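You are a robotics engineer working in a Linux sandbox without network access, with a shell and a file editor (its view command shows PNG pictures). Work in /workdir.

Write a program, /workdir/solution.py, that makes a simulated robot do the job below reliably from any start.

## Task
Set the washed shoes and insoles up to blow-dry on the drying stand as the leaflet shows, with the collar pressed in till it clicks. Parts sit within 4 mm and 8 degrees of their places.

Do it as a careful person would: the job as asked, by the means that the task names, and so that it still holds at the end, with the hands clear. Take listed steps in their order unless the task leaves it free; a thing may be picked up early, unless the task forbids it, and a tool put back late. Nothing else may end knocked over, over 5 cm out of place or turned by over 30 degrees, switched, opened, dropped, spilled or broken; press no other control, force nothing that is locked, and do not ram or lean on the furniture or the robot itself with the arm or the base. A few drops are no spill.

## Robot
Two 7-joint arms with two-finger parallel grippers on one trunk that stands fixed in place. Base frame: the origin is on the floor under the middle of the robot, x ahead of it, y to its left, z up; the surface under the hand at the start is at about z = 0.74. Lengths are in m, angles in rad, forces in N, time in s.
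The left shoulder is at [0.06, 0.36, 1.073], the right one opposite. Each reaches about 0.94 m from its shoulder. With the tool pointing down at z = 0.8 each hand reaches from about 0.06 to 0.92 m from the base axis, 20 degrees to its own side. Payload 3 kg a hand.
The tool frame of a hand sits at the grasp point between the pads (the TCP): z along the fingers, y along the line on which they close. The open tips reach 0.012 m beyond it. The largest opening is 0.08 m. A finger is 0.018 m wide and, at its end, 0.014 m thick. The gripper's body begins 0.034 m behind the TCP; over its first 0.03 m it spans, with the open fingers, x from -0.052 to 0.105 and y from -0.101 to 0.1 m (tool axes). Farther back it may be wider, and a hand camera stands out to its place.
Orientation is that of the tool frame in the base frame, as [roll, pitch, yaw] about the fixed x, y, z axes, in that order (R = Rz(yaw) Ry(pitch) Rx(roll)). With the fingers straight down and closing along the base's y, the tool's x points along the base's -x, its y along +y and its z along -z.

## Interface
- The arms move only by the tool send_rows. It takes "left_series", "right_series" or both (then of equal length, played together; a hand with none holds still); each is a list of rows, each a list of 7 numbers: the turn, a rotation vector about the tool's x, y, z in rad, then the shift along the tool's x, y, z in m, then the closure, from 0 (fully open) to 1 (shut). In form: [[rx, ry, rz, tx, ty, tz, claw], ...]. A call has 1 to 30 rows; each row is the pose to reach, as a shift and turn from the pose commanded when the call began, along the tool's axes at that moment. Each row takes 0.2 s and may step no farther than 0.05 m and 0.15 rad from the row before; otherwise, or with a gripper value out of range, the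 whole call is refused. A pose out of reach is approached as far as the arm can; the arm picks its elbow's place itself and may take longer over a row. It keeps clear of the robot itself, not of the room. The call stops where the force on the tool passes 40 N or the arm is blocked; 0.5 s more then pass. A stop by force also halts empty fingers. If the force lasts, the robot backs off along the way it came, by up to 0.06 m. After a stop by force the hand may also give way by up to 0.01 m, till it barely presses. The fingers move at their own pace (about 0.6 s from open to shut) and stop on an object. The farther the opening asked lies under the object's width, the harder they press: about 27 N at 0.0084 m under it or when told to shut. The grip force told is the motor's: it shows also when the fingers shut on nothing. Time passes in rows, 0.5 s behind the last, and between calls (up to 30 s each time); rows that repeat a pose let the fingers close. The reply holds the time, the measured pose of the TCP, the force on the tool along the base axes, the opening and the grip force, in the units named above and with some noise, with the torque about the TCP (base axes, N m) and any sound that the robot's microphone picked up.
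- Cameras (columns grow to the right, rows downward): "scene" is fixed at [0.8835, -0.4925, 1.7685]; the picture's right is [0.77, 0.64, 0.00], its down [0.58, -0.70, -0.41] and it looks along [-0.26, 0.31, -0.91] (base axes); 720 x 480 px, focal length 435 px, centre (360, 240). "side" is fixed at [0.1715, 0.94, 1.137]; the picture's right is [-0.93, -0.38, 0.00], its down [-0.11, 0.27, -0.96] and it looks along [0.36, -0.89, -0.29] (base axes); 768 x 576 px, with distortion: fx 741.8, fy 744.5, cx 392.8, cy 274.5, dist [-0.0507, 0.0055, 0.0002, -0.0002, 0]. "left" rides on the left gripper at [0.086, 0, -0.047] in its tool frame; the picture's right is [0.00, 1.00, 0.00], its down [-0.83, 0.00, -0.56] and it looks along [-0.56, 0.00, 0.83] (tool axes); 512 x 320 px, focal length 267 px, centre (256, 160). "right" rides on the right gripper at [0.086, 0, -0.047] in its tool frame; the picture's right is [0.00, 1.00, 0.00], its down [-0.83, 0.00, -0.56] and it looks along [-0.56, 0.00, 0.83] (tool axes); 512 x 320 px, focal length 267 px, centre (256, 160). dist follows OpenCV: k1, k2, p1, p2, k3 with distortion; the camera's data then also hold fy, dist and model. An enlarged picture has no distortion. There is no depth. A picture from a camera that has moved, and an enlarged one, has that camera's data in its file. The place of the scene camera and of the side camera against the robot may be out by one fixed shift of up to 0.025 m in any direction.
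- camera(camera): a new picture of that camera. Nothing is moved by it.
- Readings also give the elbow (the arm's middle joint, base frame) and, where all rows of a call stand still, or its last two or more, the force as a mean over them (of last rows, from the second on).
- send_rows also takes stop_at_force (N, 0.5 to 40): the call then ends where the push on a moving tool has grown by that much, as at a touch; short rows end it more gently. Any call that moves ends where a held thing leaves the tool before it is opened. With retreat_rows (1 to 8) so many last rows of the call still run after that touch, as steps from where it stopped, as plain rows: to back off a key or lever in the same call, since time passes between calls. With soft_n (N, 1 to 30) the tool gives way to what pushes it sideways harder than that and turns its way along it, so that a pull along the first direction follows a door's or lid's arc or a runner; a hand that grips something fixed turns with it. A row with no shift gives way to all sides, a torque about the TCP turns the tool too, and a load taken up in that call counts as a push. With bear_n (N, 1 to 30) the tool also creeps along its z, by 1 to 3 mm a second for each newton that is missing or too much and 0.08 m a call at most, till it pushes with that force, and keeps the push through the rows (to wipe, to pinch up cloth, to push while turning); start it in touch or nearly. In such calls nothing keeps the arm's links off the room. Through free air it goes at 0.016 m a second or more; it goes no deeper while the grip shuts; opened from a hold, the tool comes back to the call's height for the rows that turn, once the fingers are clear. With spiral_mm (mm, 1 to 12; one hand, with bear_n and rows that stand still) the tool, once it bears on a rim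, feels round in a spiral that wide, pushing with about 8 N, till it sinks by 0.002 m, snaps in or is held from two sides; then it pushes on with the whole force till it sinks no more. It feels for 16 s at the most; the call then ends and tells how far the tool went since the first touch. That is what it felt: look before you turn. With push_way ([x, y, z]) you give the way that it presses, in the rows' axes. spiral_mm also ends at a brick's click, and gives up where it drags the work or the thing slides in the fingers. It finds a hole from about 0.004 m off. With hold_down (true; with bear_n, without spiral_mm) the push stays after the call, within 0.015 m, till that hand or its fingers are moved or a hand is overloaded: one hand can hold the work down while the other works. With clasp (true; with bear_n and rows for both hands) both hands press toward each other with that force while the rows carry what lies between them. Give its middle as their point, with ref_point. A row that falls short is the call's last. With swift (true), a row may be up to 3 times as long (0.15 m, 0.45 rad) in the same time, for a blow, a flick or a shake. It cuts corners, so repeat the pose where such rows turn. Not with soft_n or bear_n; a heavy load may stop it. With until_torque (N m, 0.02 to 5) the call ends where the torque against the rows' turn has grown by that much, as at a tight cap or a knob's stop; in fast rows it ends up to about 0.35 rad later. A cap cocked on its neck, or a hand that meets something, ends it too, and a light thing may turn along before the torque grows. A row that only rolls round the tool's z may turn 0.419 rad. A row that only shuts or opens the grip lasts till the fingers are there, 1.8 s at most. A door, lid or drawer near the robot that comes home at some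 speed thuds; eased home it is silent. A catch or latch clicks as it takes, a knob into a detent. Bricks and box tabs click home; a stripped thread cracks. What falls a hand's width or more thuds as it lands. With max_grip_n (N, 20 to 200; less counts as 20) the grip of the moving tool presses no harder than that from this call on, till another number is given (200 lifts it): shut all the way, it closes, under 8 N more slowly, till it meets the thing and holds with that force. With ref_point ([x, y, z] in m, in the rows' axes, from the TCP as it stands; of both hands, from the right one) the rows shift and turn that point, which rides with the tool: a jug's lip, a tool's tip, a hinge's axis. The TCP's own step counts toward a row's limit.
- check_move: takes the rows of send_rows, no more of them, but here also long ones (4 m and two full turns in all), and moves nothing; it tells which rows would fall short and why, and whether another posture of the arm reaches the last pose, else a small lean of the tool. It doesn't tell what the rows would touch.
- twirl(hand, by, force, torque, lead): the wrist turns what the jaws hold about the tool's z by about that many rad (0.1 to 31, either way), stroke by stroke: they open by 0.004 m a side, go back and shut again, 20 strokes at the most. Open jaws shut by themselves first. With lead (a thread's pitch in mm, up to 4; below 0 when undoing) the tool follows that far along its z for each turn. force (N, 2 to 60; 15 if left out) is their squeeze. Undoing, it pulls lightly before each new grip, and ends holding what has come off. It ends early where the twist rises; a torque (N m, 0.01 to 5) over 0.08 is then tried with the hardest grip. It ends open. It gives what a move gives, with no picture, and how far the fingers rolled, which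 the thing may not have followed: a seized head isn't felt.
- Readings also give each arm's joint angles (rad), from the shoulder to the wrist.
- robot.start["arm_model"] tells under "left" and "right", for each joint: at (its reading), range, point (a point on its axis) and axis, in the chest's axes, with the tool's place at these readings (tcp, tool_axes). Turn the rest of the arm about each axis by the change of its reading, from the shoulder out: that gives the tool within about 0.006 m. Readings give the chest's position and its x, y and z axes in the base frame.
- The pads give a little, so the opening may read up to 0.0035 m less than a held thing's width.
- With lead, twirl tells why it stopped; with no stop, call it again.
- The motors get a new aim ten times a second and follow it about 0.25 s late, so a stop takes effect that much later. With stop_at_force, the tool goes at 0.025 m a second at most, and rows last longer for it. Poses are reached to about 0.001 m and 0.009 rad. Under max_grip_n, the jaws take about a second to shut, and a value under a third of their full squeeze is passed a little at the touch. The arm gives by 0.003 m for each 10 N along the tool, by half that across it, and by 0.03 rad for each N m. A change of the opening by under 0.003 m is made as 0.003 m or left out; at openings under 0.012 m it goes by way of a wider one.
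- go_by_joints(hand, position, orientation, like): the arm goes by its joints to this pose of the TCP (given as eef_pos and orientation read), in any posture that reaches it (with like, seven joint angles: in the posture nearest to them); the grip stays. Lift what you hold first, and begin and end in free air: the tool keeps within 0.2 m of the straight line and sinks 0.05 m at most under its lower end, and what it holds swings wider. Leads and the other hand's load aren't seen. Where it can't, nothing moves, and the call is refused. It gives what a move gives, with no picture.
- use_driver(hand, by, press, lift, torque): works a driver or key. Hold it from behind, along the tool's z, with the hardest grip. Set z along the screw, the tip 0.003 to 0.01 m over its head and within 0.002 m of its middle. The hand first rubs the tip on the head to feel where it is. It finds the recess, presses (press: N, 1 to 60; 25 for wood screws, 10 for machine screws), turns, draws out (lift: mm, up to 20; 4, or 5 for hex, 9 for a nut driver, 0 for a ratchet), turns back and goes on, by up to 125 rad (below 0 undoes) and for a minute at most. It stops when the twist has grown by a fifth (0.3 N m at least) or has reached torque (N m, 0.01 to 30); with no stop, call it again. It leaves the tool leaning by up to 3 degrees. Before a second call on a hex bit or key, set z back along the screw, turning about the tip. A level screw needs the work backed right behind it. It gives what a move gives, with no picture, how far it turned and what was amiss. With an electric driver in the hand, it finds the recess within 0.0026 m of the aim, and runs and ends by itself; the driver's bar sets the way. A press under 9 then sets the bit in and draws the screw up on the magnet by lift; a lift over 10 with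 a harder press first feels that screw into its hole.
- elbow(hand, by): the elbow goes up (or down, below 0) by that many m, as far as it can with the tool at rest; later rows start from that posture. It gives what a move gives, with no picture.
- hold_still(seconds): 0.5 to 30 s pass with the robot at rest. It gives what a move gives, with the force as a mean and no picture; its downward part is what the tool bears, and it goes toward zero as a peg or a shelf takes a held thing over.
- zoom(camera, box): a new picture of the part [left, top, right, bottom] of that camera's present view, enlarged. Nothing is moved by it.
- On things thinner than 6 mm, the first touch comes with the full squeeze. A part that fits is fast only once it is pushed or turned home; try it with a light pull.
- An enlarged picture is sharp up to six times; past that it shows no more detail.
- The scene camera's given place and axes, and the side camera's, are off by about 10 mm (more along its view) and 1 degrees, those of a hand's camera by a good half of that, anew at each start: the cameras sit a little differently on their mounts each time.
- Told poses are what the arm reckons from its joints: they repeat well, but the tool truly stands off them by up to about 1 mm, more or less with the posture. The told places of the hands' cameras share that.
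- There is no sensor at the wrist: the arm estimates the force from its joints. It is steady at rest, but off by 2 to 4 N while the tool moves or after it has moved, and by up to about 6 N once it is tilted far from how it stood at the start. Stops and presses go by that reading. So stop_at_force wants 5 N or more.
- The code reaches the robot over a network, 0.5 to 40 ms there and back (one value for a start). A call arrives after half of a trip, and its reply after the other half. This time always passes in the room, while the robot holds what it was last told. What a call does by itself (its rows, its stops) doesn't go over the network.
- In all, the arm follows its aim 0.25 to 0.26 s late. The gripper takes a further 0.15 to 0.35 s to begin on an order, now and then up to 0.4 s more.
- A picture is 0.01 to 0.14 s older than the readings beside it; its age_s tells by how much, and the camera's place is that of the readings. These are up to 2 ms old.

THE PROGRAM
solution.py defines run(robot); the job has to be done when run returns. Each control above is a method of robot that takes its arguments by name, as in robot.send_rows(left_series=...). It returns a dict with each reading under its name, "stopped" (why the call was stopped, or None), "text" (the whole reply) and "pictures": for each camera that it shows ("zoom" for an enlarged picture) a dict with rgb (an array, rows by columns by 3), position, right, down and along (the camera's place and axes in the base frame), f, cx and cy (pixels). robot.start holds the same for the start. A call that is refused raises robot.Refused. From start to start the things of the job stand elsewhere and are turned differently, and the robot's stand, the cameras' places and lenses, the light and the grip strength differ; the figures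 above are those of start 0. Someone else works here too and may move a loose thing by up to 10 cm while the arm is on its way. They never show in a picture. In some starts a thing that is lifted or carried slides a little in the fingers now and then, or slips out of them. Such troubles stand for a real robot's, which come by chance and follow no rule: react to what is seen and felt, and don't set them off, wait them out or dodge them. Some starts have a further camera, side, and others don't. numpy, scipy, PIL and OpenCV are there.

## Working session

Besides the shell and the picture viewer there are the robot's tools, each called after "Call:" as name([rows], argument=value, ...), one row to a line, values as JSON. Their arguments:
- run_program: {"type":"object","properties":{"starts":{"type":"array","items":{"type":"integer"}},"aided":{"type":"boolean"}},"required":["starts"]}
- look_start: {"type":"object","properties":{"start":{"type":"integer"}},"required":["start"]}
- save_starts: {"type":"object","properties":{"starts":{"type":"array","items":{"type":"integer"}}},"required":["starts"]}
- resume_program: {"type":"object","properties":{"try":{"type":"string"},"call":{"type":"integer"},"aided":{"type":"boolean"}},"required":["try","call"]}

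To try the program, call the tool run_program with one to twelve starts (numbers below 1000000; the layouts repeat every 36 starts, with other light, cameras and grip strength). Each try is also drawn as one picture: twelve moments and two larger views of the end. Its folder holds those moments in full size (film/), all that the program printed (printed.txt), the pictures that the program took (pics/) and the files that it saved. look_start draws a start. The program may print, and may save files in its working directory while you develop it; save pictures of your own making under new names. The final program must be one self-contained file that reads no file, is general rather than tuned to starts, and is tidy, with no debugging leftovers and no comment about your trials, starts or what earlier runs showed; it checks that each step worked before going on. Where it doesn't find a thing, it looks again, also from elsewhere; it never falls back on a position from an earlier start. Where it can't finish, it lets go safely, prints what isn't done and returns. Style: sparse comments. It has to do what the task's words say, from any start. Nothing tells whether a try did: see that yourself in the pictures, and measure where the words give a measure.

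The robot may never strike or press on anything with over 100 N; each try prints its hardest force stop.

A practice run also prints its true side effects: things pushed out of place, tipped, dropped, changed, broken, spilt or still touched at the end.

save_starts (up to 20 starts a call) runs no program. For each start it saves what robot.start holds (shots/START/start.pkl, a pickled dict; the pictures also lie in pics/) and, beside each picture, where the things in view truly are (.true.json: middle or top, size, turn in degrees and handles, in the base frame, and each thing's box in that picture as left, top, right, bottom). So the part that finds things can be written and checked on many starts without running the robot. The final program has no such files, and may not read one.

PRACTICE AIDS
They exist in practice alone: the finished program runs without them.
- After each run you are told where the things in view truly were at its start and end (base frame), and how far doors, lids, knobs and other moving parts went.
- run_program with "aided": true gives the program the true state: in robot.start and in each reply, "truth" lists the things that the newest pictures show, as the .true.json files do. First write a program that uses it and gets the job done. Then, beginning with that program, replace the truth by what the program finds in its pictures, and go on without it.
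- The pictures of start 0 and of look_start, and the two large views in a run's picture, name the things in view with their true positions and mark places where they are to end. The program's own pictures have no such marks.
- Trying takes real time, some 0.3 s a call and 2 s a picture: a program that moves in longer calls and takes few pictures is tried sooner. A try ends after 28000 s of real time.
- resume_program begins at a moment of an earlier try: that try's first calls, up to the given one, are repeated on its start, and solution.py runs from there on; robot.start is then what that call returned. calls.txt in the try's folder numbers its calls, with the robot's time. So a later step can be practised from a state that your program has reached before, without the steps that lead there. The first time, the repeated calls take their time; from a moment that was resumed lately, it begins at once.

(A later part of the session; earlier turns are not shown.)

```bash
cd /workdir; cat src/f_plan.py
```

```text
# ---------------------------------------------------------------- planning

SIDES = ('left', 'right')
STANDOFF = 85
PARK = {'left': shift(420, 500, 380) @ turn(z=-90) @ DOWN, 'right': shift(480, -400, 380) @ turn(z=-90) @ DOWN}


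def other_side(side):
    return SIDES[side == 'left']


def bulk(side, T):
    """Middles of balls of 62 mm radius that fill the arm from the hand to the elbow."""
    _, wrist, elbow, _ = posture(side, T)
    return np.vstack([apply(T, [(0, 0, -155), (0, 0, -207)]), np.linspace(wrist, elbow, 6)])


class Table:
    """The table fills a corner of the room: walls stand at its back and on its right.

    Until its edges are measured the walls count as near.
    """
    DEPTH, WIDTH = 830, 1280

    def __init__(self):
        self.front, self.back, self.right, self.left = 200, 1000, -510, 780

    def measure(self, views):
        front, left = table_edges(views)
        if front is not None:
            self.front, self.back = front, front + self.DEPTH
        if left is not None:
            self.right, self.left = left - self.WIDTH, left

    def holds(self, points, margin=25):
        x, y = points[..., 0], points[..., 1]
        return (abs(2 * x - self.front - self.back) < self.back - self.front - 2 * margin) & (
            abs(2 * y - self.right - self.left) < self.left - self.right - 2 * margin)


class Room:
    """What the hand, the wrist and a carried thing have to keep clear of."""

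    def __init__(self, things, table, floor, setbacks, hands=None):
        """All below the height floor counts as taken.

        setbacks lists the tool poses that have led to trouble, each with its hand.
        hands gives the pose and opening of each hand as an obstacle to the other; by default they are parked.
        """
        self.table, self.floor, self.setbacks = table, floor, setbacks
        self.parts = [(t.middle, t.mesh.radius, apply(t.T, t.mesh.cloud)) for t in things]
        self.tree = cKDTree(np.vstack([[(0, 0, -1e3)], *[part[2] for part in self.parts]]), balanced_tree=False)
        self.hands = hands or {side: (PARK[side], WIDE) for side in SIDES}
        self.balls = {side: bulk(side, T) for side, (T, _) in self.hands.items()}

    def to_other_arm(self, side, T, opening, balls):
        others, (there, width) = self.balls[other_side(side)], self.hands[other_side(side)]
        gap = min(cdist(balls, others).min() - 160, cdist(apply(T, hand_corners(opening)), others).min() - 62,
                  cdist(apply(there, hand_corners(width)), balls).min() - 62)
        if length(T[:3, 3] - there[:3, 3]) < 330:
            gap = min(gap, hand_gap(apply(inv(T) @ there, hand_mesh(round(width)).cloud[::3]), opening))
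        return gap

    def to_walls(self, points):
        table = self.table
        return min(table.back - points[:, 0].max(), points[:, 1].min() - table.right, points[:, 2].min() - self.floor)

    def distances(self, points, limit):
        return np.minimum(self.tree.query(points, distance_upper_bound=limit)[0], limit)

    def to_things(self, points, limit=30):
        return self.distances(points, limit).min()

    def gap(self, side, T, opening, load=None):
        """The least clearance, up to 30 mm, with the tool at T; load holds points in the tool frame."""
        balls = bulk(side, T)
        gap = min(self.to_walls(apply(T, hand_corners(opening))), self.to_walls(balls[2:]) - 62,
                  self.to_things(balls[2:], 92) - 62, balls[-1, 1] - self.table.right - 125,
                  self.to_other_arm(side, T, opening, balls))
        back, middle = inv(T), apply(T, (0, 0, -130))
        for centre, radius, points in self.parts:
            if gap > -5 and length(centre - middle) < radius + 215:
                gap = min(gap, hand_gap(apply(back, points), opening))
        if load is not None:
            points = apply(T, load)
            gap = min(gap, self.to_walls(points), self.to_things(points))
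        return gap

    def route(self, arm, goal):
        """The lowest clear way of the hand to the goal."""
        side, start, opening, load = arm.side, arm.T, max(arm.opening, arm.gap), arm.load
        leave, arrive = (min(15, self.gap(side, T, opening, load)) - 2 for T in (start, goal))

        def raised(T, height, inward):
            back = unit((SHOULDER[side] - T[:3, 3]) * (1, 1, 0))
            return shift(*(inward * back + max(height - T[2, 3], 0) * UP)) @ T

        def shortfall(legs, bound):
            worst = 0
            for poses, need in legs:
                if not np.isfinite(strain(side, np.array(poses))).all():
                    worst = max(worst, 3)
                if (posture(side, np.array(poses))[3] > 718).any():
                    worst = max(worst, 12)
                for T in poses:
                    if worst >= bound:
                        return worst
                    worst = max(worst, need - self.gap(side, T, opening, load))
            return worst

        def by(out, a, b):
            return [(between(start, out, 15, 6) + between(out, a, 22, 6), leave), (sweep(side, a, b), 22),
                    (between(b, goal, 22, 6), arrive)]

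        def ways():
            if max(np.divide(apart(start, goal), (60, 20))) < 1:
                yield [(between(start, goal, 15, 6), min(leave, arrive))]
            exits = [start] if arm.held or leave > 12 else [start @ shift(z=-60), start]
            low = min(start[2, 3], goal[2, 3])
            for rise, inward in sorted(itertools.product((0, 25, 50, 80, 120, 170, 240), (0, 50, 120, -70)),
                                       key=lambda pair: np.abs(pair).sum()):
                for out in exits:
                    yield by(out, raised(out, low + rise, inward), raised(goal, low + rise, inward))
            for _ in range(80):
                if least > 8:
                    height = RANDOM.uniform(low, 460)
                    a, b = (shift(*RANDOM.normal(size=2) * spread) @ raised(T, height, 0)
                            for T, spread in ((exits[0], 90), (goal, 40)))
                    yield by(exits[0], a, b)

        best, least = None, 18
        for legs in ways():
            missing = shortfall(legs, least)
            if missing < least:
                best, least = [T for poses, _ in legs for T in poses], missing
            if least <= 0:
                break
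        if best is None:
            raise Mishap(f'no clear way for the {side} hand')
        return best

    def doubt(self, side, T):
        """The cost of the tool poses' likeness to those that have led to trouble."""
        squares = [(T - bad)[..., :3, :] ** 2 for hand, bad in self.setbacks if hand == side]
        return sum(7 * np.exp(-(square / (0.3, 0.3, 0.3, 3600)).sum((-2, -1))) for square in squares)

    def toll(self, side, T, opening, closed):
        """The cost of the tight spots when the hand comes to T along its fingers and lifts from there."""
        ways = [(T @ shift(z=-back), opening) for back in (0, 20, 50, STANDOFF)]
        ways += [(shift(z=rise) @ T, closed) for rise in (25, 55)]
        strains, gap = strain(side, np.array([way[0] for way in ways])), 30
        for where, width in ways:
            gap = min(gap, self.gap(side, where, width))
            if gap < 0.6 or np.isinf(strains).any():
                return np.inf
        if gap < 12 and self.gap(side, T, closed) < 0.6:
            return np.inf
        return excess(11, gap, 3) + strains.max() - strains[0] + self.doubt(side, T)

    def viewpoint(self, side, target, distance, heading=None, slopes=(32, 44, 56), rate=None):
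        """An easy and clear tool pose from which the hand's camera looks at the target, and its cost.

        rate, if given, tells what a tool pose adds to the cost.
        """
        tries = list(itertools.product(range(0, 360, 15), slopes, (1, 1.2, 1.5)))
        poses = np.array([turn(y=slope - 55.8, z=yaw) @ DOWN for yaw, slope, _ in tries])
        for T, (_, _, far) in zip(poses, tries):
            T[:3, 3] = target - apply(T @ CAMERA, (0, 0, far * distance))
        yaws, slopes, fars = np.transpose(tries)
        costs = strain(side, poses) + self.doubt(side, poses) + 8 * (fars - 1) + (slopes - slopes.min()) / 24
        costs += excess(0.1, posture(side, poses)[0][:, 5], 0.2)
        if heading is not None:
            costs += (wrap(np.radians(yaws - heading)) / 0.3) ** 2
        for k in np.flatnonzero(np.isfinite(costs)) if rate else ():
            costs[k] += rate(poses[k])
        for k in np.argsort(costs):
            if np.isfinite(costs[k]) and self.gap(side, poses[k], WIDE) > 25:
                return costs[k], poses[k]
        return np.inf, None


class Stop:
    """A place where a thing can be taken up or put down, as the poses that it may have there and their costs.

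    actual is the pose of a thing that stands there now, if the fingers may press it into one of the others.
    After rate, costs holds a lower bound for each pose, hand and grasp; check makes the best of them exact.
    """

    def __init__(self, kind, poses, costs=0, seat=None, base=None, actual=None):
        self.kind, self.seat, self.base, self.actual = kind, seat, base, actual
        self.poses = (np.array(poses)[:, None] @ kind.twins).reshape(-1, 4, 4)
        self.extra = np.repeat(np.zeros(len(poses)) + costs, len(kind.twins))

    def rate(self, holds):
        tools = self.poses[:, None] @ np.array([g.T for g in holds])
        fine = (tools[..., 2, :3] @ hand_corners(60).T).min(-1) + tools[..., 2, 3] > 1
        fine &= [not (g.spare and self.seat) for g in holds]
        self.holds, self.checked = holds, {}
        self.costs = np.full((len(self.poses), 2, len(holds)), np.inf)
        for k, side in enumerate(SIDES):
            self.costs[:, k][fine] = strain(side, tools[fine])
        self.costs += self.extra[:, None, None]

    def check(self, room, side, g, taking):
        """Adds the clearance to the cost of the best pose for this hand and grasp; False if that was done before."""
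        k = self.costs[:, side, g].argmin()
        if (k, side, g) in self.checked:
            return False
        grasp = self.holds[g]
        T, best = self.poses[k] @ grasp.T, (np.inf, None)
        openings = [(grasp.opening, 0), (grasp.width + 7, 1 + taking)]
        if self.actual is not None:
            openings += [(grasp.width + 11, 1), (grasp.width + 28, 1)]
        for opening, price in openings:
            if price < best[0] and (self.kind.admits(inv(self.actual) @ T, opening - 1.5) if self.actual is not None
                                    else not price or self.kind.admits(grasp.T, opening)):
                best = min(best, (room.toll(SIDES[side], T, opening, grasp.width) + price, opening), key=first)
        self.costs[k, side, g] += best[0]
        self.checked[k, side, g] = best[1]
        return True

    def choice(self, side, g):
        """The thing's pose and the opening of the fingers."""
        k = self.costs[:, side, g].argmin()
        return self.poses[k], self.checked[k, side, g]


class InHand(Stop):
    """Where a chain begins if a hand has the thing already, in the last of the holds."""

    def __init__(self, arm):
        self.side = SIDES.index(arm.side)

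    def rate(self, holds):
        self.costs = np.full((1, 2, len(holds)), np.inf)
        self.costs[0, self.side, -1] = 0

    def check(self, *_):
        return False


class Handover(Stop):
    """Where a chain begins if one hand takes the thing from the source and passes it to the other."""
    TURNS = np.array([turn(z=yaw) @ turn(y=tilt) @ turn(z=spin) @ DOWN for yaw in range(0, 360, 20)
                      for tilt in (20, 40, 60, 80, 95) for spin in range(0, 360, 30)])
    SPOTS = sorted(itertools.product((500,), (0, -120, 120), (200, 300)), key=lambda s: abs(s[1]) + 3 * s[2])

    def __init__(self, kind, source):
        self.kind, self.source = kind, source

    def rate(self, holds):
        self.source.rate(holds)
        self.holds, self.checked = holds, {}
        tools = np.array([g.T for g in holds])
        self.takers = [k for k, g in enumerate(holds) if not g.spare]
        facing = np.einsum('gi,tli->gtl', tools[:, :3, 2], (self.kind.twins[:, None] @ tools[self.takers])[..., :3, 2])
        self.pairs = np.where(facing < 0.3, 22 + 3 * facing, np.inf) + np.array([g.cost for g in holds])[:, None, None]
        self.pairs = np.stack([self.pairs, self.pairs])
        self.costs = np.full((len(self.kind.twins), 2, len(holds)), np.inf)
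        for side in (0, 1):
            self.costs[:, side, self.takers] = self.totals(side).min(0)

    def totals(self, side):
        """The costs by the giver's grasp, the twin and the taker's grasp."""
        return self.source.costs[:, 1 - side].min(0)[:, None, None] + self.pairs[side]

    def best(self, side, g):
        totals = self.totals(side)[..., self.takers.index(g)]
        return np.unravel_index(totals.argmin(), totals.shape)

    def check(self, room, side, g, _):
        pick, twin = self.best(side, g)
        if not self.source.check(room, 1 - side, pick, True):
            if (side, pick, twin, g) in self.checked:
                return False
            cost, self.checked[side, pick, twin, g] = self.meeting(room, side, self.holds[pick], twin, self.holds[g])
            self.pairs[side, pick, twin, self.takers.index(g)] += cost
        self.costs[:, side, self.takers] = self.totals(side).min(0)
        return True

    def meeting(self, room, side, pick, twin, grasp):
        """The cost of passing the thing between these grasps, and the giver's pose for it."""
        giver, taker = SIDES[1 - side], SIDES[side]
        relative, gap = inv(pick.T) @ self.kind.twins[twin] @ grasp.T, 30
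        for own, other in ((0, 0), (0, 25), (25, 0), (0, 55), (55, 0)):
            T = shift(z=other) @ inv(relative) @ shift(z=-own)
            gap = min(gap, hand_gap(apply(T, hand_mesh(round(pick.opening)).cloud[::3]), grasp.opening))
            if gap < 6:
                return np.inf, None
        for spot in self.SPOTS:
            poses = shift(*spot) @ self.TURNS
            ways = [(giver, poses), (giver, poses @ shift(z=-STANDOFF)),
                    (taker, poses @ relative), (taker, poses @ relative @ shift(z=-STANDOFF))]
            costs = sum(strain(arm, T) + excess(T[:, 2, 2], -0.5, 0.4) + room.doubt(arm, T) for arm, T in ways) / 2
            for k in np.argsort(costs)[:25]:
                if np.isfinite(costs[k]) and all(room.gap(arm, T[k], WIDE) > 25 for arm, T in ways) and cdist(
                        bulk(giver, poses[k])[1:], bulk(taker, poses[k] @ relative)[1:]).min() > 230:
                    return costs[k] + excess(16, gap, 3), poses[k]
        return np.inf, None

    def choice(self, side, g):
        """The giver's grasp and pose, and the twin that the taker goes by."""
        pick, twin = self.best(side, g)
        return pick, self.checked[side, pick, twin, g], self.kind.twins[twin]


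def cheapest(room, holds, stops, bound):
    """The best chain of up to three carries from the first stop to the second, as its cost and its carries.

    A carry is (from, to, side, grasp). Clearances are worked out only for chains that look best.
    """
    stops = [copy.copy(stop) for stop in stops]
    for stop in stops:
        stop.rate(holds)
    prices = np.tile([12 + g.cost for g in holds], 2)
    least = np.array([stop.costs.min(0).ravel() for stop in stops])
    legs = np.array([(least + row + prices).min(1) for row in least])
    np.fill_diagonal(legs, 0)
    while True:
        onward = legs.copy()
        onward[1:, 0] = np.inf
        totals = onward[0][:, None] + onward + onward[:, 1]
        a, b = np.unravel_index(totals.argmin(), totals.shape)
        if not totals[a, b] < bound:
            return np.inf, []
        chain = list(dict.fromkeys([0, a, b, 1]))
        carries = [(m, n, *divmod((least[m] + least[n] + prices).argmin(), len(holds)))
                   for m, n in zip(chain, chain[1:])]
        for m, side, g in sorted((m, side, g) for *ends, side, g in carries for m in ends):
            if stops[m].check(room, side, g, m == 0):
                least[m] = stops[m].costs.min(0).ravel()
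                legs[m] = legs[:, m] = (least + least[m] + prices).min(1)
                legs[m, m] = 0
                break
        else:
            return totals[a, b], [(stops[m], stops[n], side, g) for m, n, side, g in carries]
```

```bash
cd /workdir; cat src/b_arm.py src/d_things.py
```

```text
# ---------------------------------------------------------------- arms

SHOULDER = {'left': np.array([60, 360, 333.0]), 'right': np.array([60, -360, 333.0])}
CAMERA = pose(np.transpose([[0, 1, 0], [-0.8271, 0, -0.5621], [-0.5621, 0, 0.8271]]), (86, 0, -47))
WIDE = 80


def posture(side, T):
    """Joint angles with the elbow up for tool poses T, with the wrist, the elbow and the wrist's distance."""
    x, z = T[..., :3, 0], T[..., :3, 2]
    wrist = hub = T[..., :3, 3] - 207 * z
    for _ in range(6):
        line = wrist - SHOULDER[side]
        way, span = unit(line), np.clip(length(line), 200, 719.3)
        left = unit(np.cross(UP, way))
        above = np.cross(way, left)
        dip = np.arccos((span ** 2 + 392.8 ** 2 - 326.6 ** 2) / (2 * span * 392.8)) + 0.2116
        forearm = way * np.cos(dip)[..., None] - above * np.sin(dip)[..., None]
        bend = np.cross(forearm, z)
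        bent_back = (dot(bend, left) < 0) & (dot(forearm, z) > 0.88)
        hinge = bend * np.where(bent_back, -1, 1)[..., None] + 0.15 * left
        hinge = unit(hinge - z * dot(hinge, z)[..., None])
        out = np.cross(z, hinge)
        wrist = hub - 88 * out
    rise = np.arccos((span ** 2 + 326.6 ** 2 - 392.8 ** 2) / (2 * span * 326.6))
    elbow = SHOULDER[side] + 326.6 * (way * np.cos(rise)[..., None] + above * np.sin(rise)[..., None])
    sign = 1 if side == 'right' else -1
    joints = np.stack([sign * np.arctan2(way[..., 1], way[..., 0]), np.arccos(way[..., 2]) - rise - 0.2554, 0 * dip,
                       dip + rise + 0.2554, sign * np.arctan2(dot(hinge, np.cross(forearm, left)), dot(hinge, left)),
                       np.arctan2(dot(forearm, out), dot(forearm, z)),
                       wrap(sign * np.arctan2(dot(x, hinge), -dot(x, out)) + 0.785) - 0.785], -1)
    return joints, wrist, elbow, length(wrist - SHOULDER[side])


def excess(value, easy, scale):
    return (np.maximum(value - easy, 0) / scale) ** 2


def strain(side, T):
    """How awkward the tool poses are for the arm: 0 is easy, inf is out of reach."""
    joints, wrist, _, span = posture(side, T)
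    across, roll, bend, spin = joints[..., 0], abs(joints[..., 4]), joints[..., 5], abs(joints[..., 6] + 0.785)
    cost = (excess(span, 690, 14) + excess(spin, 2.1, 0.3) + excess(280, wrist[..., 0], 25) + excess(across, 0.95, 0.1)
            + 0.1 * spin + 0.5 * roll ** 2)
    fine = (span < 715) & (span > 270) & (wrist[..., 0] > 200) & (across < 1.25)
    return np.where(fine & (spin < 2.7) & (roll < 2.1) & (bend > -0.35) & (bend < 2.8), cost, np.inf)


def sweep(side, A, B):
    """Poses on the straight line from A to B that turn the hand the way its joints would."""
    ends = np.array([A, B])
    joints = posture(side, ends)[0]
    joints[:, ::2] *= 1 if side == 'right' else -1

    def blend(pair, steps):
        return np.linspace(pair[0], pair[1], steps + 1)

    def turns(steps):
        q = blend(joints, steps)
        R = Rotation.from_euler('ZY', np.c_[q[:, 0], q[:, 1] + q[:, 3]]) * Rotation.from_euler('ZYZ', q[:, 4:])
        errors = (R[[0, -1]].inv() * Rotation.from_matrix(ends[:, :3, :3])).as_rotvec()
        return R * Rotation.from_rotvec(blend(errors, steps))

    R = turns(20)
    steps = int(max(apart(A, B)[0] / 35, 20 * (R[:-1].inv() * R[1:]).magnitude().max() / 0.125)) + 1
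    return list(map(pose, turns(steps).as_matrix(), blend(ends[:, :3, 3], steps)))[1:]


def hand_boxes(opening):
    """The hand as boxes (low and high corner) in the tool frame; the fingers come first."""
    g = opening / 2
    finger = [((-9, g, -7), (9, g + 13.5, 12)), ((-10, g + 2, -17), (10, g + 19, -7)),
              ((-10.5, g + 3, -34), (10.5, g + 26, -17))]
    other = [((a[0], -b[1], a[2]), (b[0], -a[1], b[2])) for a, b in finger]
    return np.array([*finger, *other, ((-20, -101, -55), (20, 101, -34)), ((-32, -103, -100), (32, 103, -55)),
                     ((-53, -19, -82), (-20, 19, -43)), ((20, -24, -100), (112, 24, -35)),
                     ((-55, -55, -290), (55, 55, -100))], float)


def hand_corners(opening):
    boxes = hand_boxes(opening)
    return np.vstack([boxes[:, pick, (0, 1, 2)] for pick in itertools.product((0, 1), repeat=3)])


@functools.cache
def hand_mesh(opening):
    """The hand without its wrist, in the tool frame."""
    return Mesh(*[block(*(low + high)[:2] / 2, *(high - low)[:2] / 2, (low[2], high[2]), 'w')
                  for low, high in hand_boxes(opening)[:-1]])


def hand_gap(points, opening):
    """The least distance, up to 30 mm, from the hand to points given in the tool frame."""
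    points = points[(points[:, 2] < 42) & (points[:, 2] > -320) & (abs(points[:, 1]) < 133)
                    & (abs(points[:, 0] - 28) < 114)]
    gap = 30.0
    for low, high in hand_boxes(opening):
        outside = np.maximum(low - points, points - high)
        outside = outside[outside.max(1) < gap]
        if len(outside):
            gap = min(gap, (length(np.maximum(outside, 0)) + np.minimum(outside.max(1), 0)).min())
    return gap


class Arm:
    """grip is the tool's pose in the frame of the held thing; seen is the same as the hand's camera makes it out.

    width is the gap at which the fingers first held it.
    unsure tells that the other hand should look at it too, and strange that this hand did not recognise it.
    """

    def __init__(self, robot, side, sounds):
        self.robot, self.side, self.sounds, self.partner = robot, side, sounds, None
        self.mount, self.white, self.opening = np.eye(4), None, WIDE
        self.held = self.grasp = self.grip = self.seen = self.width = None
        self.unsure = self.strange = False
        self.read(robot.start)

    def read(self, reply, lost=False):
        side = self.side
        self.T = pose(Rotation.from_euler('xyz', reply[side + '_orientation']).as_matrix(),
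                      1000 * np.array(reply[side + '_eef_pos']) - TABLE)
        self.gap = 1000 * reply[side + '_finger_gap']
        self.force = np.array(reply[side + '_contact_force'])
        self.joints = np.array(reply[side + '_joint angles'])
        if self.held:
            self.held.T = self.T @ inv(self.grip)
            if lost or not self.grips(self.grasp):
                thing, self.held = self.held, None
                raise Slip(f'the {thing.kind.name} slipped out of the fingers', thing)

    def play(self, poses, **options):
        """Runs through up to 30 poses and returns the reply."""
        steps = [untwist(inv(self.T) @ T) for T in poses[:30]]
        rows = [[*map(float, six[3:]), *map(float, six[:3] / 1000), 1 - self.opening / WIDE] for six in steps]
        reply = self.robot.send_rows(**{self.side + '_series': rows}, **options)
        self.sounds += re.findall(r'\b(snap|pop)\b', reply['text'])
        self.read(reply, 'left the tool' in (reply['stopped'] or ''))
        self.partner.read(reply)
        return reply

    def follow(self, poses):
        """Runs through the poses and raises Mishap if that is cut short."""
        for start in range(0, len(poses), 26):
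            part = poses[start:start + 26]
            stopped = self.play(between(self.T, part[0], 45, 8) + part[1:])['stopped']
            if stopped or np.greater(apart(self.T, part[-1]), (24, 10)).any():
                raise Mishap(f'the {self.side} arm did not get there: {stopped or "out of reach"}')

    def line(self, T, step=20):
        self.follow(between(self.T, T, step, 6))

    def settle(self, T):
        for _ in range(3):
            distance, angle = apart(self.T, T)
            if distance < 0.3 and angle < 0.2:
                break
            self.follow(between(self.T, T, 10, 3) + [T])

    def feel(self, T, force, step=4):
        """Moves slowly towards T and tells whether it met something on the way."""
        return bool(self.play(between(self.T, T, step, 3), stop_at_force=force)['stopped'])

    def open(self, opening):
        self.opening = float(np.clip(opening, 0, WIDE))
        self.play([self.T] * 3)

    @property
    def load(self):
        """Points on the held thing, in the tool frame."""
        return apply(inv(self.grip), self.held.mesh.cloud[::3]) if self.held else None

    def grips(self, grasp):
        return self.gap > max(1.2, 0.7 * grasp.width - 2)

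    def unwind(self):
        """Brings the elbow, which drifts as the hand moves, back up."""
        with contextlib.suppress(self.robot.Refused):
            self.read(self.robot.go_by_joints(
                hand=self.side, position=((self.T[:3, 3] + TABLE) / 1000).tolist(),
                orientation=Rotation.from_matrix(self.T[:3, :3]).as_euler('xyz').tolist(),
                like=posture(self.side, self.T)[0].tolist()))

    def picture(self, thing=None, margin=15):
        """A picture of the hand's camera, enlarged to the thing if one is given."""
        if thing is not None:
            points = apply(inv(self.T @ self.mount @ CAMERA) @ thing.T, thing.mesh.vertices)
            depth = np.maximum(points[:, 2:], 20)
            pixels = np.clip(points[:, :2] / depth * 266.7, (-256, -160), (256, 160))
            low, high = pixels.min(0), pixels.max(0)
            half = max(((high - low) / 2 + margin * 266.7 / depth.mean()) / (1.6, 1)) * np.array([1.6, 1])
            if half[1] < 130:
                half = np.maximum(half, (64, 40))
                middle = np.clip((low + high) / 2 + (256, 160), half, (512, 320) - half)
                reply = self.robot.zoom(camera=self.side, box=np.r_[middle - half, middle + half].tolist())
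                return View(self, reply['pictures']['zoom'])
        return View(self, self.robot.camera(camera=self.side)['pictures'][self.side])


# ---------------------------------------------------------------- the things and how to hold them

class Grasp:
    """A spare grasp serves to pick up what has fallen over, but not to seat it; a close one crowds the camera."""

    def __init__(self, T, width, play, cost, spare=False):
        self.T, self.width, self.cost, self.spare = T, width, cost, spare
        self.opening, self.close = min(width + 2 * play, WIDE), False


def grasps(point, width, play, pitches=(0,), rolls=(0,), yaws=(0,), frame=np.eye(4), cost=0, per=(15, 15)):
    """Grasps from above in the frame, closing along its y, with the camera on either side."""
    return [Grasp(shift(*point) @ frame @ turn(z=yaw) @ turn(x=roll) @ turn(y=pitch) @ DOWN @ turn(z=flip), width, play,
                  cost + (pitch / per[0]) ** 2 + (roll / per[1]) ** 2)
            for yaw, roll, pitch, flip in itertools.product(yaws, rolls, pitches, (0, 180))]


def around(point, width, frame=np.eye(4), backs=(0,), pitches=range(0, 360, 15), yaws=(0,), cost=3):
    """Spare grasps from all round the closing line, with the pads drawn back by these amounts."""
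    return [Grasp(g.T @ shift(z=-back), width, 9, cost + back / 3, True)
            for g in grasps(point, width, 9, pitches, yaws=yaws, frame=frame) for back in backs]


class Kind:
    """cue is the colour that gives a thing away, and needs the least score of a sighting."""

    def __init__(self, name, count, mesh, cue, needs, candidates=(), spins=1, rests=(np.eye(4),), trust=1):
        self.name, self.count, self.mesh, self.cue, self.rests, self.trust = name, count, mesh, cue, rests, trust
        self.needs, self.marks, self.alike, self.reversals = needs, mesh.marks(cue), [np.eye(4)], []
        self.round, self.candidates = spins > 4, candidates
        self.twins = np.array([turn(z=360 * k / spins) for k in range(spins)])
        for grasp in candidates:
            grasp.close = length(mesh.cloud - apply(grasp.T, CAMERA[:3, 3])).min() < 38
            grasp.cost += 1.5 * grasp.close

    @functools.cache
    def holds(self, spare=False):
        """The grasps that leave room for the thing itself, with or without the spare ones."""
        return [g for g in self.candidates if g.spare <= spare and self.admits(g.T, g.opening)]

    def admits(self, T, opening):
        return all(hand_gap(apply(inv(T @ shift(z=-back)), self.mesh.cloud), opening) > 1.2 for back in (0, 8, 20))

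    def misfit(self, A, B):
        """Distance of the middles (mm) and angle (degrees) between two poses.

        Turns that don't show are left out, and an insole's lean in its slot counts for little.
        """
        angle = min(apart(A, B @ twin)[1] for twin in self.twins)
        if self.round:
            angle = np.degrees(np.arccos(min(dot(A[:3, 2], B[:3, 2]), 1)))
        offset = apply(inv(B) @ A, self.mesh.centre) - self.mesh.centre
        return length(offset * (1, 0.4 if self is INSOLE else 1, 1)), angle

    def differ(self, A, B):
        distance, angle = self.misfit(A, B)
        return distance > 6 or angle > 12


class Thing:
    def __init__(self, kind, T):
        self.kind, self.mesh, self.T = kind, kind.mesh, T

    @property
    def middle(self):
        return apply(self.T, self.mesh.centre)

    @property
    def level(self):
        """The upright frame at the thing's origin that heads the way its x does."""
        return shift(*self.T[:3, 3]) @ turn(z=heading_of(self.T))

    @property
    def on_edge(self):
        return self.kind is INSOLE and self.T[2, 2] > 0.95

    @property
    def spread(self):
        """How it may be off where it rests."""
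        if self.on_edge:
            return np.array([30, 30, 0, 0.15, 0, 0.5])
        if self.kind is DRYER or max(dot(self.T[2, :3], rest[2, :3]) for rest in self.kind.rests) < 0.9999:
            return LOOSE
        return SLIDING * (1, 1, 1, 1, 1, not self.kind.round)


def span(limit, step):
    return np.arange(-limit, limit + 1, step)


STAND = Kind('stand', 1, stand_mesh(), 't', 0.9)
LEAFLET = Kind('leaflet', 1, leaflet_mesh(), 'c', 0.65, trust=0.02)
RACK = Kind('insole rack', 1, rack_mesh(), 'd', 0.65, spins=2)
HOLDER = Kind('dryer holder', 1, holder_mesh(), 'd', 0.8, spins=4)
SHOE = Kind('shoe', 2, shoe_mesh(), 'g', 0.8,
            grasps((14, 0, 40), 51.5, 10, span(30, 15), span(10, 10), per=(15, 6))
            + around((-35, 0, 16), 66) + around((-50, 0, 18), 36, turn(x=90)), trust=0.2)
INSOLE = Kind('insole', 2, insole_mesh(), 'n', 0.7,
              [g for x, z in ((30, 48), (10, 39), (-15, 34), (-35, 33))
               for rise in (0, 10) for g in grasps((x, 0, z + rise), 4, 8, span(30, 15), cost=(x / 20) ** 2 + rise)]
              + [g for x in (-45, -30) for g in around((x, 0, 20.6), 41.2, turn(x=90), (6, 11.3), (0, 180))]
              + around((-15, 0, 20), 4, backs=(12,), pitches=range(45, 316, 15)) + around((62, 0, 42), 4),
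              rests=(shift(z=1.95) @ turn(x=90), shift(z=1.95) @ turn(x=-90)))
JOINER = Kind('joiner', 2, joiner_mesh(), 'k', 0.95,
              grasps((0, 0, 53), 20, 9, span(45, 15), per=(10, 10))
              + [g for z, width in ((53, 20), (31, 29), (9, 20))
                 for g in around((0, 0, z), width, backs=(0, 6), pitches=range(30, 181, 15))], spins=24)
SPOUT = Kind('spout', 2, spout_mesh(), 'b', 0.85,
             grasps((17, 0, 47), 22, 9, span(45, 15), span(40, 10), per=(10, 10))
             + around((37.5, 0, 20), 28, backs=(6,), pitches=span(45, 15), yaws=(-30, 0, 30))
             + around((37.5, 0, 12), 28, turn(z=90), (0, 6)) + around((-40.6, 0, 18), 22, turn(z=90), (0, 6))
             + around((-20, 0, 46), 22, turn(x=90), (0, 6)) + around((-20, 0, 46), 22))
CARTRIDGE = Kind('cartridge', 1, cartridge_mesh(), 'l', 0.95,
                 grasps((0, 0, 22), 5.8, 8, span(20, 10), per=(10, 10))
                 + around((0, 0, 22), 5.8, pitches=span(45, 15))
                 + around((0, 0, 22), 19.6, pitches=span(45, 15), yaws=(90,))
                 + [g for back, pitches in ((10.3, (0,)), (12.8, (-15, 15)), (15.3, (-30, 30)))
                    for g in around((0, 0, 3), 44.2, backs=(back,), pitches=pitches, yaws=range(0, 180, 20))]
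                 + around((0, 0, 3), 44.2, backs=(0, 8), pitches=range(60, 301, 20), yaws=range(0, 180, 20)), spins=2)
COLLAR = Kind('collar', 1, collar_mesh(), 'o', 0.95,
              grasps((0, 0, 30), 56, 9, span(45, 15), per=(10, 10))
              + around((0, 0, 24), 56, backs=(0, 8), pitches=range(45, 181, 15)), spins=24)
DRYER = Kind('dryer', 1, dryer_mesh(), 'p', 0.9,
             grasps((0, 0, 112), 56.4, 10, span(45, 15), span(30, 15), yaws=(-20, 0, 20))
             + [g for side in (-1, 1) for rise in (0, -15, -30, -45) for yaw in span(20, 10)
                for g in grasps((0, 0, 65), 51.5, 9, (side * (90 - rise),), frame=turn(z=90 + yaw), per=(90, 90),
                                cost=(yaw / 12) ** 2 + (rise / 20) ** 2)]
             + [g for z, width in ((65, 51.5), (112, 56.4)) for side in (-90, 90) for g in around(
                 (0, 0, z), width, turn(z=90), (7,), side + span(45, 15), span(27, 9))]
             + [g for roll in (-110, -90, -70, 70, 90, 110)
                for g in around((75, 0, 97), 34.5, turn(x=roll, y=-3.75), (0, 6), span(45, 15), cost=12)]
             + around((0, 0, 15), 40, backs=(0, 6), pitches=range(60, 181, 20), yaws=range(0, 360, 30), cost=20),
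             rests=(shift(z=19.5) @ turn(84.9, 6.1), shift(z=19.5) @ turn(-84.9, 6.1)))
CARTRIDGE.alike = [turn(z=yaw) for yaw in range(0, 180, 30)]
DRYER.alike = [turn(z=yaw) for yaw in (0, -6, 6, -12, 12, -20, 20, -30, 30)]
SPOUT.alike = [shift(37.5) @ turn(z=yaw) @ shift(-37.5) for yaw in (0, -10, 10)]
SPOUT.reversals = [shift(-3.1) @ turn(z=180)]
LEAFLET.alike = [shift(x, y) for x in span(20, 20) for y in span(16, 16)]
RACK.alike = [shift(y=y) @ turn(z=yaw) for y in (-4, 0, 4) for yaw in (-3, 0, 3)]
KINDS = (LEAFLET, STAND, HOLDER, RACK, SHOE, INSOLE, SPOUT, CARTRIDGE, COLLAR, DRYER, JOINER)


class Seat:
    """A place for a kind of thing on a base.

    depth is how far the thing sinks in, push how hard it is pressed home and sag how it settles when let go.
    """

    def __init__(self, kind, x, y, z, depth=0, push=0, leeway=(3.4, 7), sag=np.eye(4)):
        self.kind, self.local, self.depth, self.push, self.sag = kind, shift(x, y, z), depth, push, sag
        self.leeway = np.array(leeway)


DROOP = shift(37.5, 0, -8.6) @ turn(y=-4) @ shift(-37.5, 0, 8.6)
LIST = shift(20) @ turn(y=1.8) @ shift(-20)
STEPS = [[Seat(SHOE, -60, y, 12, leeway=(2.3, 2.5)) for y in (-44, 44)],
         [Seat(INSOLE, -60.3, y, 12, 20, leeway=(2.2, 10)) for y in (-102.4, 102.4)],
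         [Seat(JOINER, 68, y, 18, 24, 10) for y in (-44, 44)],
         [Seat(SPOUT, 30.5, y, 56, 24, 10, (2.2, 1.9), DROOP) for y in (-44, 44)],
         [Seat(CARTRIDGE, 132, 0, 18, 24, 6, (3, 5))],
         [Seat(COLLAR, 132, 0, 34, 8, 25)],
         [Seat(DRYER, 132, 0, 46, 28, 8, (2, 4), LIST)]]
SEATS = [seat for seats in STEPS for seat in seats]
COVERS = dict(zip(STEPS[2] + STEPS[4], STEPS[3] + STEPS[5]))
IN_HOLDER = Seat(DRYER, 0, 0, 7, 29, sag=LIST)
IN_COLLAR = Seat(DRYER, 132, 0, 46, 28, sag=LIST)
IN_RACK = [Seat(INSOLE, -3, y, 10, 20) for y in (-20, 20)]
SPINS = np.array([turn(z=yaw) for yaw in range(0, 360, 15)])
```

```bash
cd /workdir; sed -n 490,530p src/g_job.py; cat src/z_dev.py; cat tools/state.py tools/sum.sh tools/show.sh tools/ed.py; ls runs | tail -20
```

```text
        kind, room, source, own = thing.kind, self.room(thing, *without), Stop(thing.kind, [thing.T]), []
        if thing.on_edge:
            leans = span(21, 3)
            poses = [thing.level @ shift(z=10) @ turn(x=lean) @ shift(z=-10) for lean in leans]
            source = Stop(kind, poses, (leans / 3) ** 2, actual=thing.T)
        for arm in self.arms.values():
            if arm.held:
                source, own = InHand(arm), [Grasp(arm.grip, arm.grasp.width, 8, 0, arm.grasp.spare)]
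        best = cheapest(room, kind.holds() + own, [source, goal], np.inf)
        for enough, spare, start in ((28, False, source), (50, True, source), (50, True, Handover(kind, source))):
            if best[0] > enough:
                stops = [start, goal, *self.stations(thing, room)]
                best = min(best, cheapest(room, kind.holds(spare) + own, stops, best[0]), key=first)
        return best

    def watch(self, thing, views):
        """Fits the thing to a close picture of one hand or of both, and raises Mishap if it isn't there."""
        spread, least = ((4 * (len(views) > 1), 2, 0, 0.08, 0, 0.02), 0.3) if thing.on_edge else (None, 0.5)
        if self.track(thing, views, spread) < least:
            raise Mishap(f'the {thing.kind.name} is not where it was', thing)

    def take(self, arm, thing, where, grasp, opening):
        """Grips the thing as if it lay at where; False if it has moved so far that a new plan is needed."""
        def frame():
            return thing.level if thing.on_edge else thing.T

        seen_as, T = inv(frame()) @ where, where @ grasp.T
        self.aim, arm.opening = (arm.side, T), opening
        self.go(arm, T @ shift(z=-STANDOFF))
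        for look in range(6):
            self.watch(thing, [arm.picture(thing)])
            before, T = T, frame() @ seen_as @ grasp.T
            if np.greater(apart(T, where @ grasp.T), (8, 8)).any():
                return False
            arm.line(T @ shift(z=-45 if look else -55))
            if look and np.less(apart(T, before), (2.5, 3)).all():
                break
        racked = thing.on_edge and self.rack_of(thing)
        self.grip(arm, thing, T, grasp)
        if racked:
            self.ease(arm, racked)


# ---------------------------------------------------------------- development only
import pickle, time, traceback, warnings; warnings.filterwarnings('ignore')
np.set_printoptions(suppress=True, precision=2, linewidth=200)
NAMES = {'drying stand': STAND, 'leaflet': LEAFLET, 'wooden insole holder': RACK, 'wooden dryer holder': HOLDER,
         'washed green shoe': SHOE, 'washed insole': INSOLE, 'pipe joiner': JOINER, 'air spout': SPOUT,
         'scent cartridge': CARTRIDGE, 'dryer collar': COLLAR, 'travel hair dryer': DRYER}
FUMBLE = []
DEV = dict(n=0, t=0, truth={}, views=[])
LOG = open('log.txt', 'w') if __name__ != 'solution' else None
def log(*a): print('[%d %.0fs]' % (DEV['n'], DEV['t']), *a, file=LOG, flush=True)
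def six(T):
    return np.r_[T[:3, 3], Rotation.from_matrix(T[:3, :3]).as_euler('xyz', degrees=True)].round(1)
def truth_of(thing):
    c = [(np.array(t['centre']) * 1000 - TABLE, t) for t in DEV.get('now') or [] if NAMES.get(t['name']) is thing.kind]
    if not c: return ''
    p, t = min(c, key=lambda c: length(c[0] - thing.middle))
    return 'truth-est %s tilt %s/%.0f' % (((p - thing.middle) @ thing.T[:3, :3]).round(1), t['tilt'], np.degrees(np.arccos(min(1, thing.T[2, 2]))))
class Spy:
    def __init__(s, robot):
        s.robot, s.start, s.Refused = robot, robot.start, robot.Refused
        s.note(robot.start)
    def note(s, r):
        DEV['t'] = r.get('time', DEV['t'])
        if r.get('truth') and r.get('pictures'):
            job = DEV.get('job')
            for t in r['truth']:
                c = np.array(t['centre']) * 1000 - TABLE
                mine = [length(th.middle - c) for th in job.all(NAMES.get(t['name']))] if job else []
                key = (t['name'], tuple(c.round(-1)))
                if mine and min(mine) > 8 and key not in DEV['truth']:
                    DEV['truth'][key] = 1; log('TRUTH off', t['name'], round(min(mine), 1), c, t['yaw'], t['tilt'])
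            DEV['now'] = r['truth']; DEV.setdefault('alltruth', []).extend(r['truth'])
    def __getattr__(s, name):
        def call(**kw):
            DEV['n'] += 1
            try: r = getattr(s.robot, name)(**kw)
            except s.Refused as e: log('REFUSED', name, str(e)[:200]); raise
            s.note(r)
            opts = {k: v for k, v in kw.items() if 'series' not in k}
            if name == 'send_rows':
                side = 'left' if 'left_series' in kw else 'right'
                snd = [l for l in r['text'].split('\n') if 'sound' in l.lower() or 'heard' in l.lower()]
                if 'spiral_mm' in kw: log('  SPIRAL', [l for l in r['text'].split('\n') if not l.startswith(('left', 'right', 'time', 'chest', 'truth'))][:4])
                if r['stopped'] or 'bear_n' in kw or snd:
                    log('  rows', {k: v for k, v in opts.items() if k != 'push_way'}, 'F', np.array(r[side + '_contact_force']), 'gap', r[side + '_finger_gap'], 'STOP', (r['stopped'] or '').replace('the force on the tool changed by as much as was asked; the commanded pose now lies on the row', 'FORCE#').split('#')[0][:250], snd)
                if not r['stopped'] and 'short' in r['text']: log('  SHORT', [l[:300] for l in r['text'].split('\n') if 'short' in l])
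                if False:
                    DEV['shown'] = 1; log({k: v for k, v in r.items() if k not in ('truth', 'pictures', 'arm_model') and 'left' not in k and 'right' not in k and k != 'text'}); log(r['text'][:300])
            if name == 'elbow': log('  elbow', kw['hand'], r['stopped'], DEV.get('q' + kw['hand']), '->', np.array(r[kw['hand'] + '_joint angles']), r['text'][:100].split('\n')[0])
            if name == 'go_by_joints':
                log('  unwind', kw['hand'], r['stopped'], DEV.get('q' + kw['hand']), '->', np.array(r[kw['hand'] + '_joint angles']), 'off %.1f' % length(1e3 * (np.array(r[kw['hand'] + '_eef_pos']) - kw['position'])))
            for sd in SIDES:
                if sd + '_joint angles' in r:
                    DEV['q' + sd] = q = np.array(r[sd + '_joint angles']); DEV['drift'] = max(DEV.get('drift', 0), abs(q[2]))
            return r
        return call
_fit = fit
def fit(thing, views, others, reaches, spread, frame=None):
    before = thing.T.copy()
    q = _fit(thing, views, others, reaches, spread, frame)
    if reaches is not NARROWING: return q
    quiet = frame is not None and (spread[0] == 9 or any(a.held is thing and a.seen is not None for a in DEV['job'].arms.values()))
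    if quiet and q < DEV.get(('q', DEV['n']), 0): return q
    DEV['q', DEV['n']] = q
    if frame is None:
        key = ('f', DEV['n'], id(thing))
        if q < DEV.get(key, -1) + 0.05: return q
        DEV[key] = q
    if frame is None: log(' fit', thing.kind.name, len(views), 'q %.2f' % q, six(thing.T), 'moved %.1f %.1f' % apart(before, thing.T))
    elif not quiet: log(' grip', thing.kind.name, 'q %.2f' % q, 'delta', six(inv(frame) @ thing.T @ inv(before) @ frame))
    if len(views) == 1:
        v = views[0]; im = cv2.convertScaleAbs(v.rgb[..., ::-1], alpha=1.2)
        for u in v.project(v.outline(thing, others)[0])[0]: cv2.circle(im, tuple(int(x) for x in (u - 0.5) * 16), 8, (0, 0, 255), -1, cv2.LINE_AA, 4)
        cv2.imwrite('fit_%03d_%s.jpg' % (DEV['n'], thing.kind.name[:6].strip()), im)
    return q
_cal = calibrate
def calibrate(arms, things, views, reaches):
    t0 = time.process_time(); before = [t.T.copy() for t in things]
    _cal(arms, things, views, reaches)
    log('mounts', {a.side: np.r_[a.mount[:3, 3], np.degrees(untwist(a.mount)[3:])] for a in arms}, 'cpu %.1f' % (time.process_time() - t0))
    for t, b in zip(things, before):
      if max(apart(b, t.T)) > 2.5: log('   ', t.kind.name, six(t.T), 'moved %.1f %.1f' % apart(b, t.T))
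_pic = Arm.picture
def picture(s, *a):
    v = _pic(s, *a); job = DEV['job']
    DEV['views'].append(dict(n=DEV['n'], side=s.side, T=s.T, gap=s.gap, mount=s.mount, white=s.white, f=v.f, cx=v.centre[0], cy=v.centre[1],
                             png=cv2.imencode('.png', v.rgb)[1].tobytes(), truth=DEV.get('now'),
                             things=[(t.kind.name, t.T.copy(), t is s.held) for t in job.things]))
    return v
Arm.picture = picture
_init = Job.__init__
def init(s, robot):
    _init(s, robot); DEV['job'] = s
Job.__init__ = init
_open = Arm.open
def open_(s, o):
    _open(s, o); log('  open', s.side, round(o, 1), '-> gap', round(s.gap, 1), 'F', s.force, 'q', s.joints)
Arm.open = open_
_take = Job.take
def take(s, arm, thing, where, grasp, opening):
    log('TAKE', arm.side, thing.kind.name, 'grasp', six(grasp.T @ DOWN), 'opening', opening, 'tool', six(where @ grasp.T @ DOWN))
    return _take(s, arm, thing, where, grasp, opening)
Job.take = take
_put = Job.put
def put(s, arm, stop, where, opening):
    log('PUT', six(where), 'tool', six(where @ arm.grip @ DOWN), 'F', arm.force)
    th = arm.held
    if th.kind.name in FUMBLE and stop.seat in SEATS:
        FUMBLE.remove(th.kind.name); rng = np.random.default_rng(int(1e3 * abs(th.T[0, 3])))
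        s.lift(arm); room = s.room(th)
        for k in range(300):
            spot = np.r_[th.middle[:2] + rng.uniform() * (s.stand.middle - th.middle)[:2] + rng.normal(size=2) * (30 + k / 2), 0]
            R = twist(np.r_[0, 0, 0, unit(np.r_[rng.normal(size=2), 0]) * np.radians(rng.uniform(35, 70))]) @ pose(th.T[:3, :3], 0)
            R[:3, 3] = spot - R[:3, :3] @ th.mesh.centre; R[2, 3] += 45 - th.mesh.lowest(R)
            if s.table.holds(spot, 110) and room.to_things([spot + 15 * UP], 200) > th.mesh.radius + 10 and room.toll(arm.side, R @ arm.grip, 80, 80) < 3 and strain(arm.side, R @ arm.grip) < 3: break
        s.go(arm, R @ arm.grip); arm.held = None; arm.open(80); arm.line(arm.T @ shift(z=-60))
        raise Slip('FUMBLED ' + th.kind.name, th)
    if th.kind.name + '+' in FUMBLE and stop.seat in SEATS:
        FUMBLE.remove(th.kind.name + '+'); a = np.random.default_rng(int(1e3 * abs(th.T[0, 3]))).uniform(0, 6.28)
        where = shift(2.8 * np.cos(a), 2.8 * np.sin(a)) @ where; log('SKEW', (inv(stop.base.T) @ where)[:2, 3] - stop.seat.local[:2, 3])
    _put(s, arm, stop, where, opening)
Job.put = put
_release = Placing.release
def release(s, opening):
    _release(s, opening)
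    if s.seat:
        H = s.frame @ s.seat.local @ s.seat.sag
        log('placed', six(inv(H) @ s.thing.T), np.round(s.thing.kind.misfit(s.thing.T, H), 1), truth_of(s.thing))
Placing.release = release
_finish = Job.finish
def finish(s):
    _finish(s)
    for seat in SEATS if s.all(STAND) else ():
        t = s.sitter(seat, (30, 40)); log('END', seat.kind.name, t and np.round(seat.kind.misfit(t.T, s.stand.T @ seat.local @ seat.sag), 1))
Job.finish = finish
_run = run
def run(robot):
    t0 = time.time()
    try: _run(Spy(robot))
    except Exception: log(traceback.format_exc()); print(traceback.format_exc()[-120:])
    if 'truth' in robot.start:
        T = {}
        for t in robot.camera(camera='scene')['truth'] + DEV.get('now', []): T.setdefault((t['name'], tuple(t['centre'])), t)
        T = list(T.values()); st = [t for t in T if NAMES[t['name']] is STAND]; out = []
        if st:
            c0 = np.array(st[0]['centre']) * 1000 - TABLE - (0, 0, 21); yaw = st[0]['yaw']
            for mine in DEV['job'].all(STAND):
                c0 = c0 + np.clip(mine.T[:3, 3] - c0, -0.3, 0.3); yaw += np.clip((heading_of(mine.T) - yaw + 180) % 360 - 180, -0.5, 0.5)
            B = shift(*c0) @ turn(z=yaw)
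            for seat in SEATS:
                H = B @ seat.local; want = apply(H, seat.kind.mesh.centre)
                c = [(length(np.array(t['centre']) * 1000 - TABLE - want), k) for k, t in enumerate(T) if NAMES[t['name']] is seat.kind]
                if c:
                    d, k = min(c); t = T[k]; n = 180 if seat.kind is CARTRIDGE else 360
                    dy = 0 if seat.kind.round else (t['yaw'] - st[0]['yaw'] + n / 2) % n - n / 2
                    out.append('%s %.1f/%d/%d' % (seat.kind.name[:3], d, dy, t['tilt']))
                    log('TRUE', seat.kind.name, ((np.array(t['centre']) * 1000 - TABLE - want) @ B[:3, :3]).round(1), dy, t['tilt'])
                else: out.append(seat.kind.name[:3] + ' ?')
        print(' '.join(out)); log('TRUE', ' '.join(out))
    pickle.dump(DEV['views'], open('views.pkl', 'wb'))
    print('real %.0f robot %.0f calls %d q3 %.2f' % (time.time() - t0, DEV['t'], DEV['n'], DEV['drift']))
from tools.off import *
def job_at(run, i=-1):
    D=pickle.load(open(f'/workdir/runs/{run}/views.pkl','rb')); d=D[i]
    job=Job.__new__(Job); job.things=[Thing(BYNAME[n],T.copy()) for n,T,h in d['things']]
    job.table=Table()
    arms,V=load(run,lambda d:d['i']<4,None)
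    locate_fingers(arms['left'],V); arms['left'].white=white_of(V); job.table.measure(V)
    job.arms=arms; job.tries=dict.fromkeys(SEATS,0); job.sounds=["snap"]; job.done=set(); job.setbacks=[]
    for a in arms.values(): a.T=PARK[a.side]; a.opening=a.gap=80
    return job
#!/bin/bash
# short summary of runs
for d in /workdir/runs/$1*; do echo "== $(basename $d) $(tail -1 $d/printed.txt)"; grep -E "MISHAP|LOOK|REFUSED|Error|Stuck|thud|ADOPT|DRAG|EASE|plan .* ([3-9][0-9]\.|inf)" $d/log.txt | cut -c1-${2:-130} | head -${3:-12}; done
#!/bin/bash
awk -F'[][ ]' -v a=$2 -v b=$3 '$2>=a && $2<=b' /workdir/runs/$1/log.txt | grep -vE "base shown|fit stand|regrip${5:-|unwind}" | cut -c1-${4:-175}; echo
def edit(p,*pairs):
    p='/workdir/src/'+p; s=open(p).read()
    for a,b in pairs:
        assert a in s,(p,a[:70]); s=s.replace(a,b)
    open(p,'w').write(s)
def cut(p,a,b,new):
    p='/workdir/src/'+p; s=open(p).read(); i=s.index(a); j=s.index(b,i) if b else len(s)
    open(p,'w').write(s[:i]+new+s[j:])
056_start122
057_start121
057_start123
057_start124
057_start125
057_start126
057_start127
057_start128
057_start129
057_start130
057_start131
057_start144
057_start147
058_start127
059_start114
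059_start115
059_start118
059_start119
059_start124
059_start127
```

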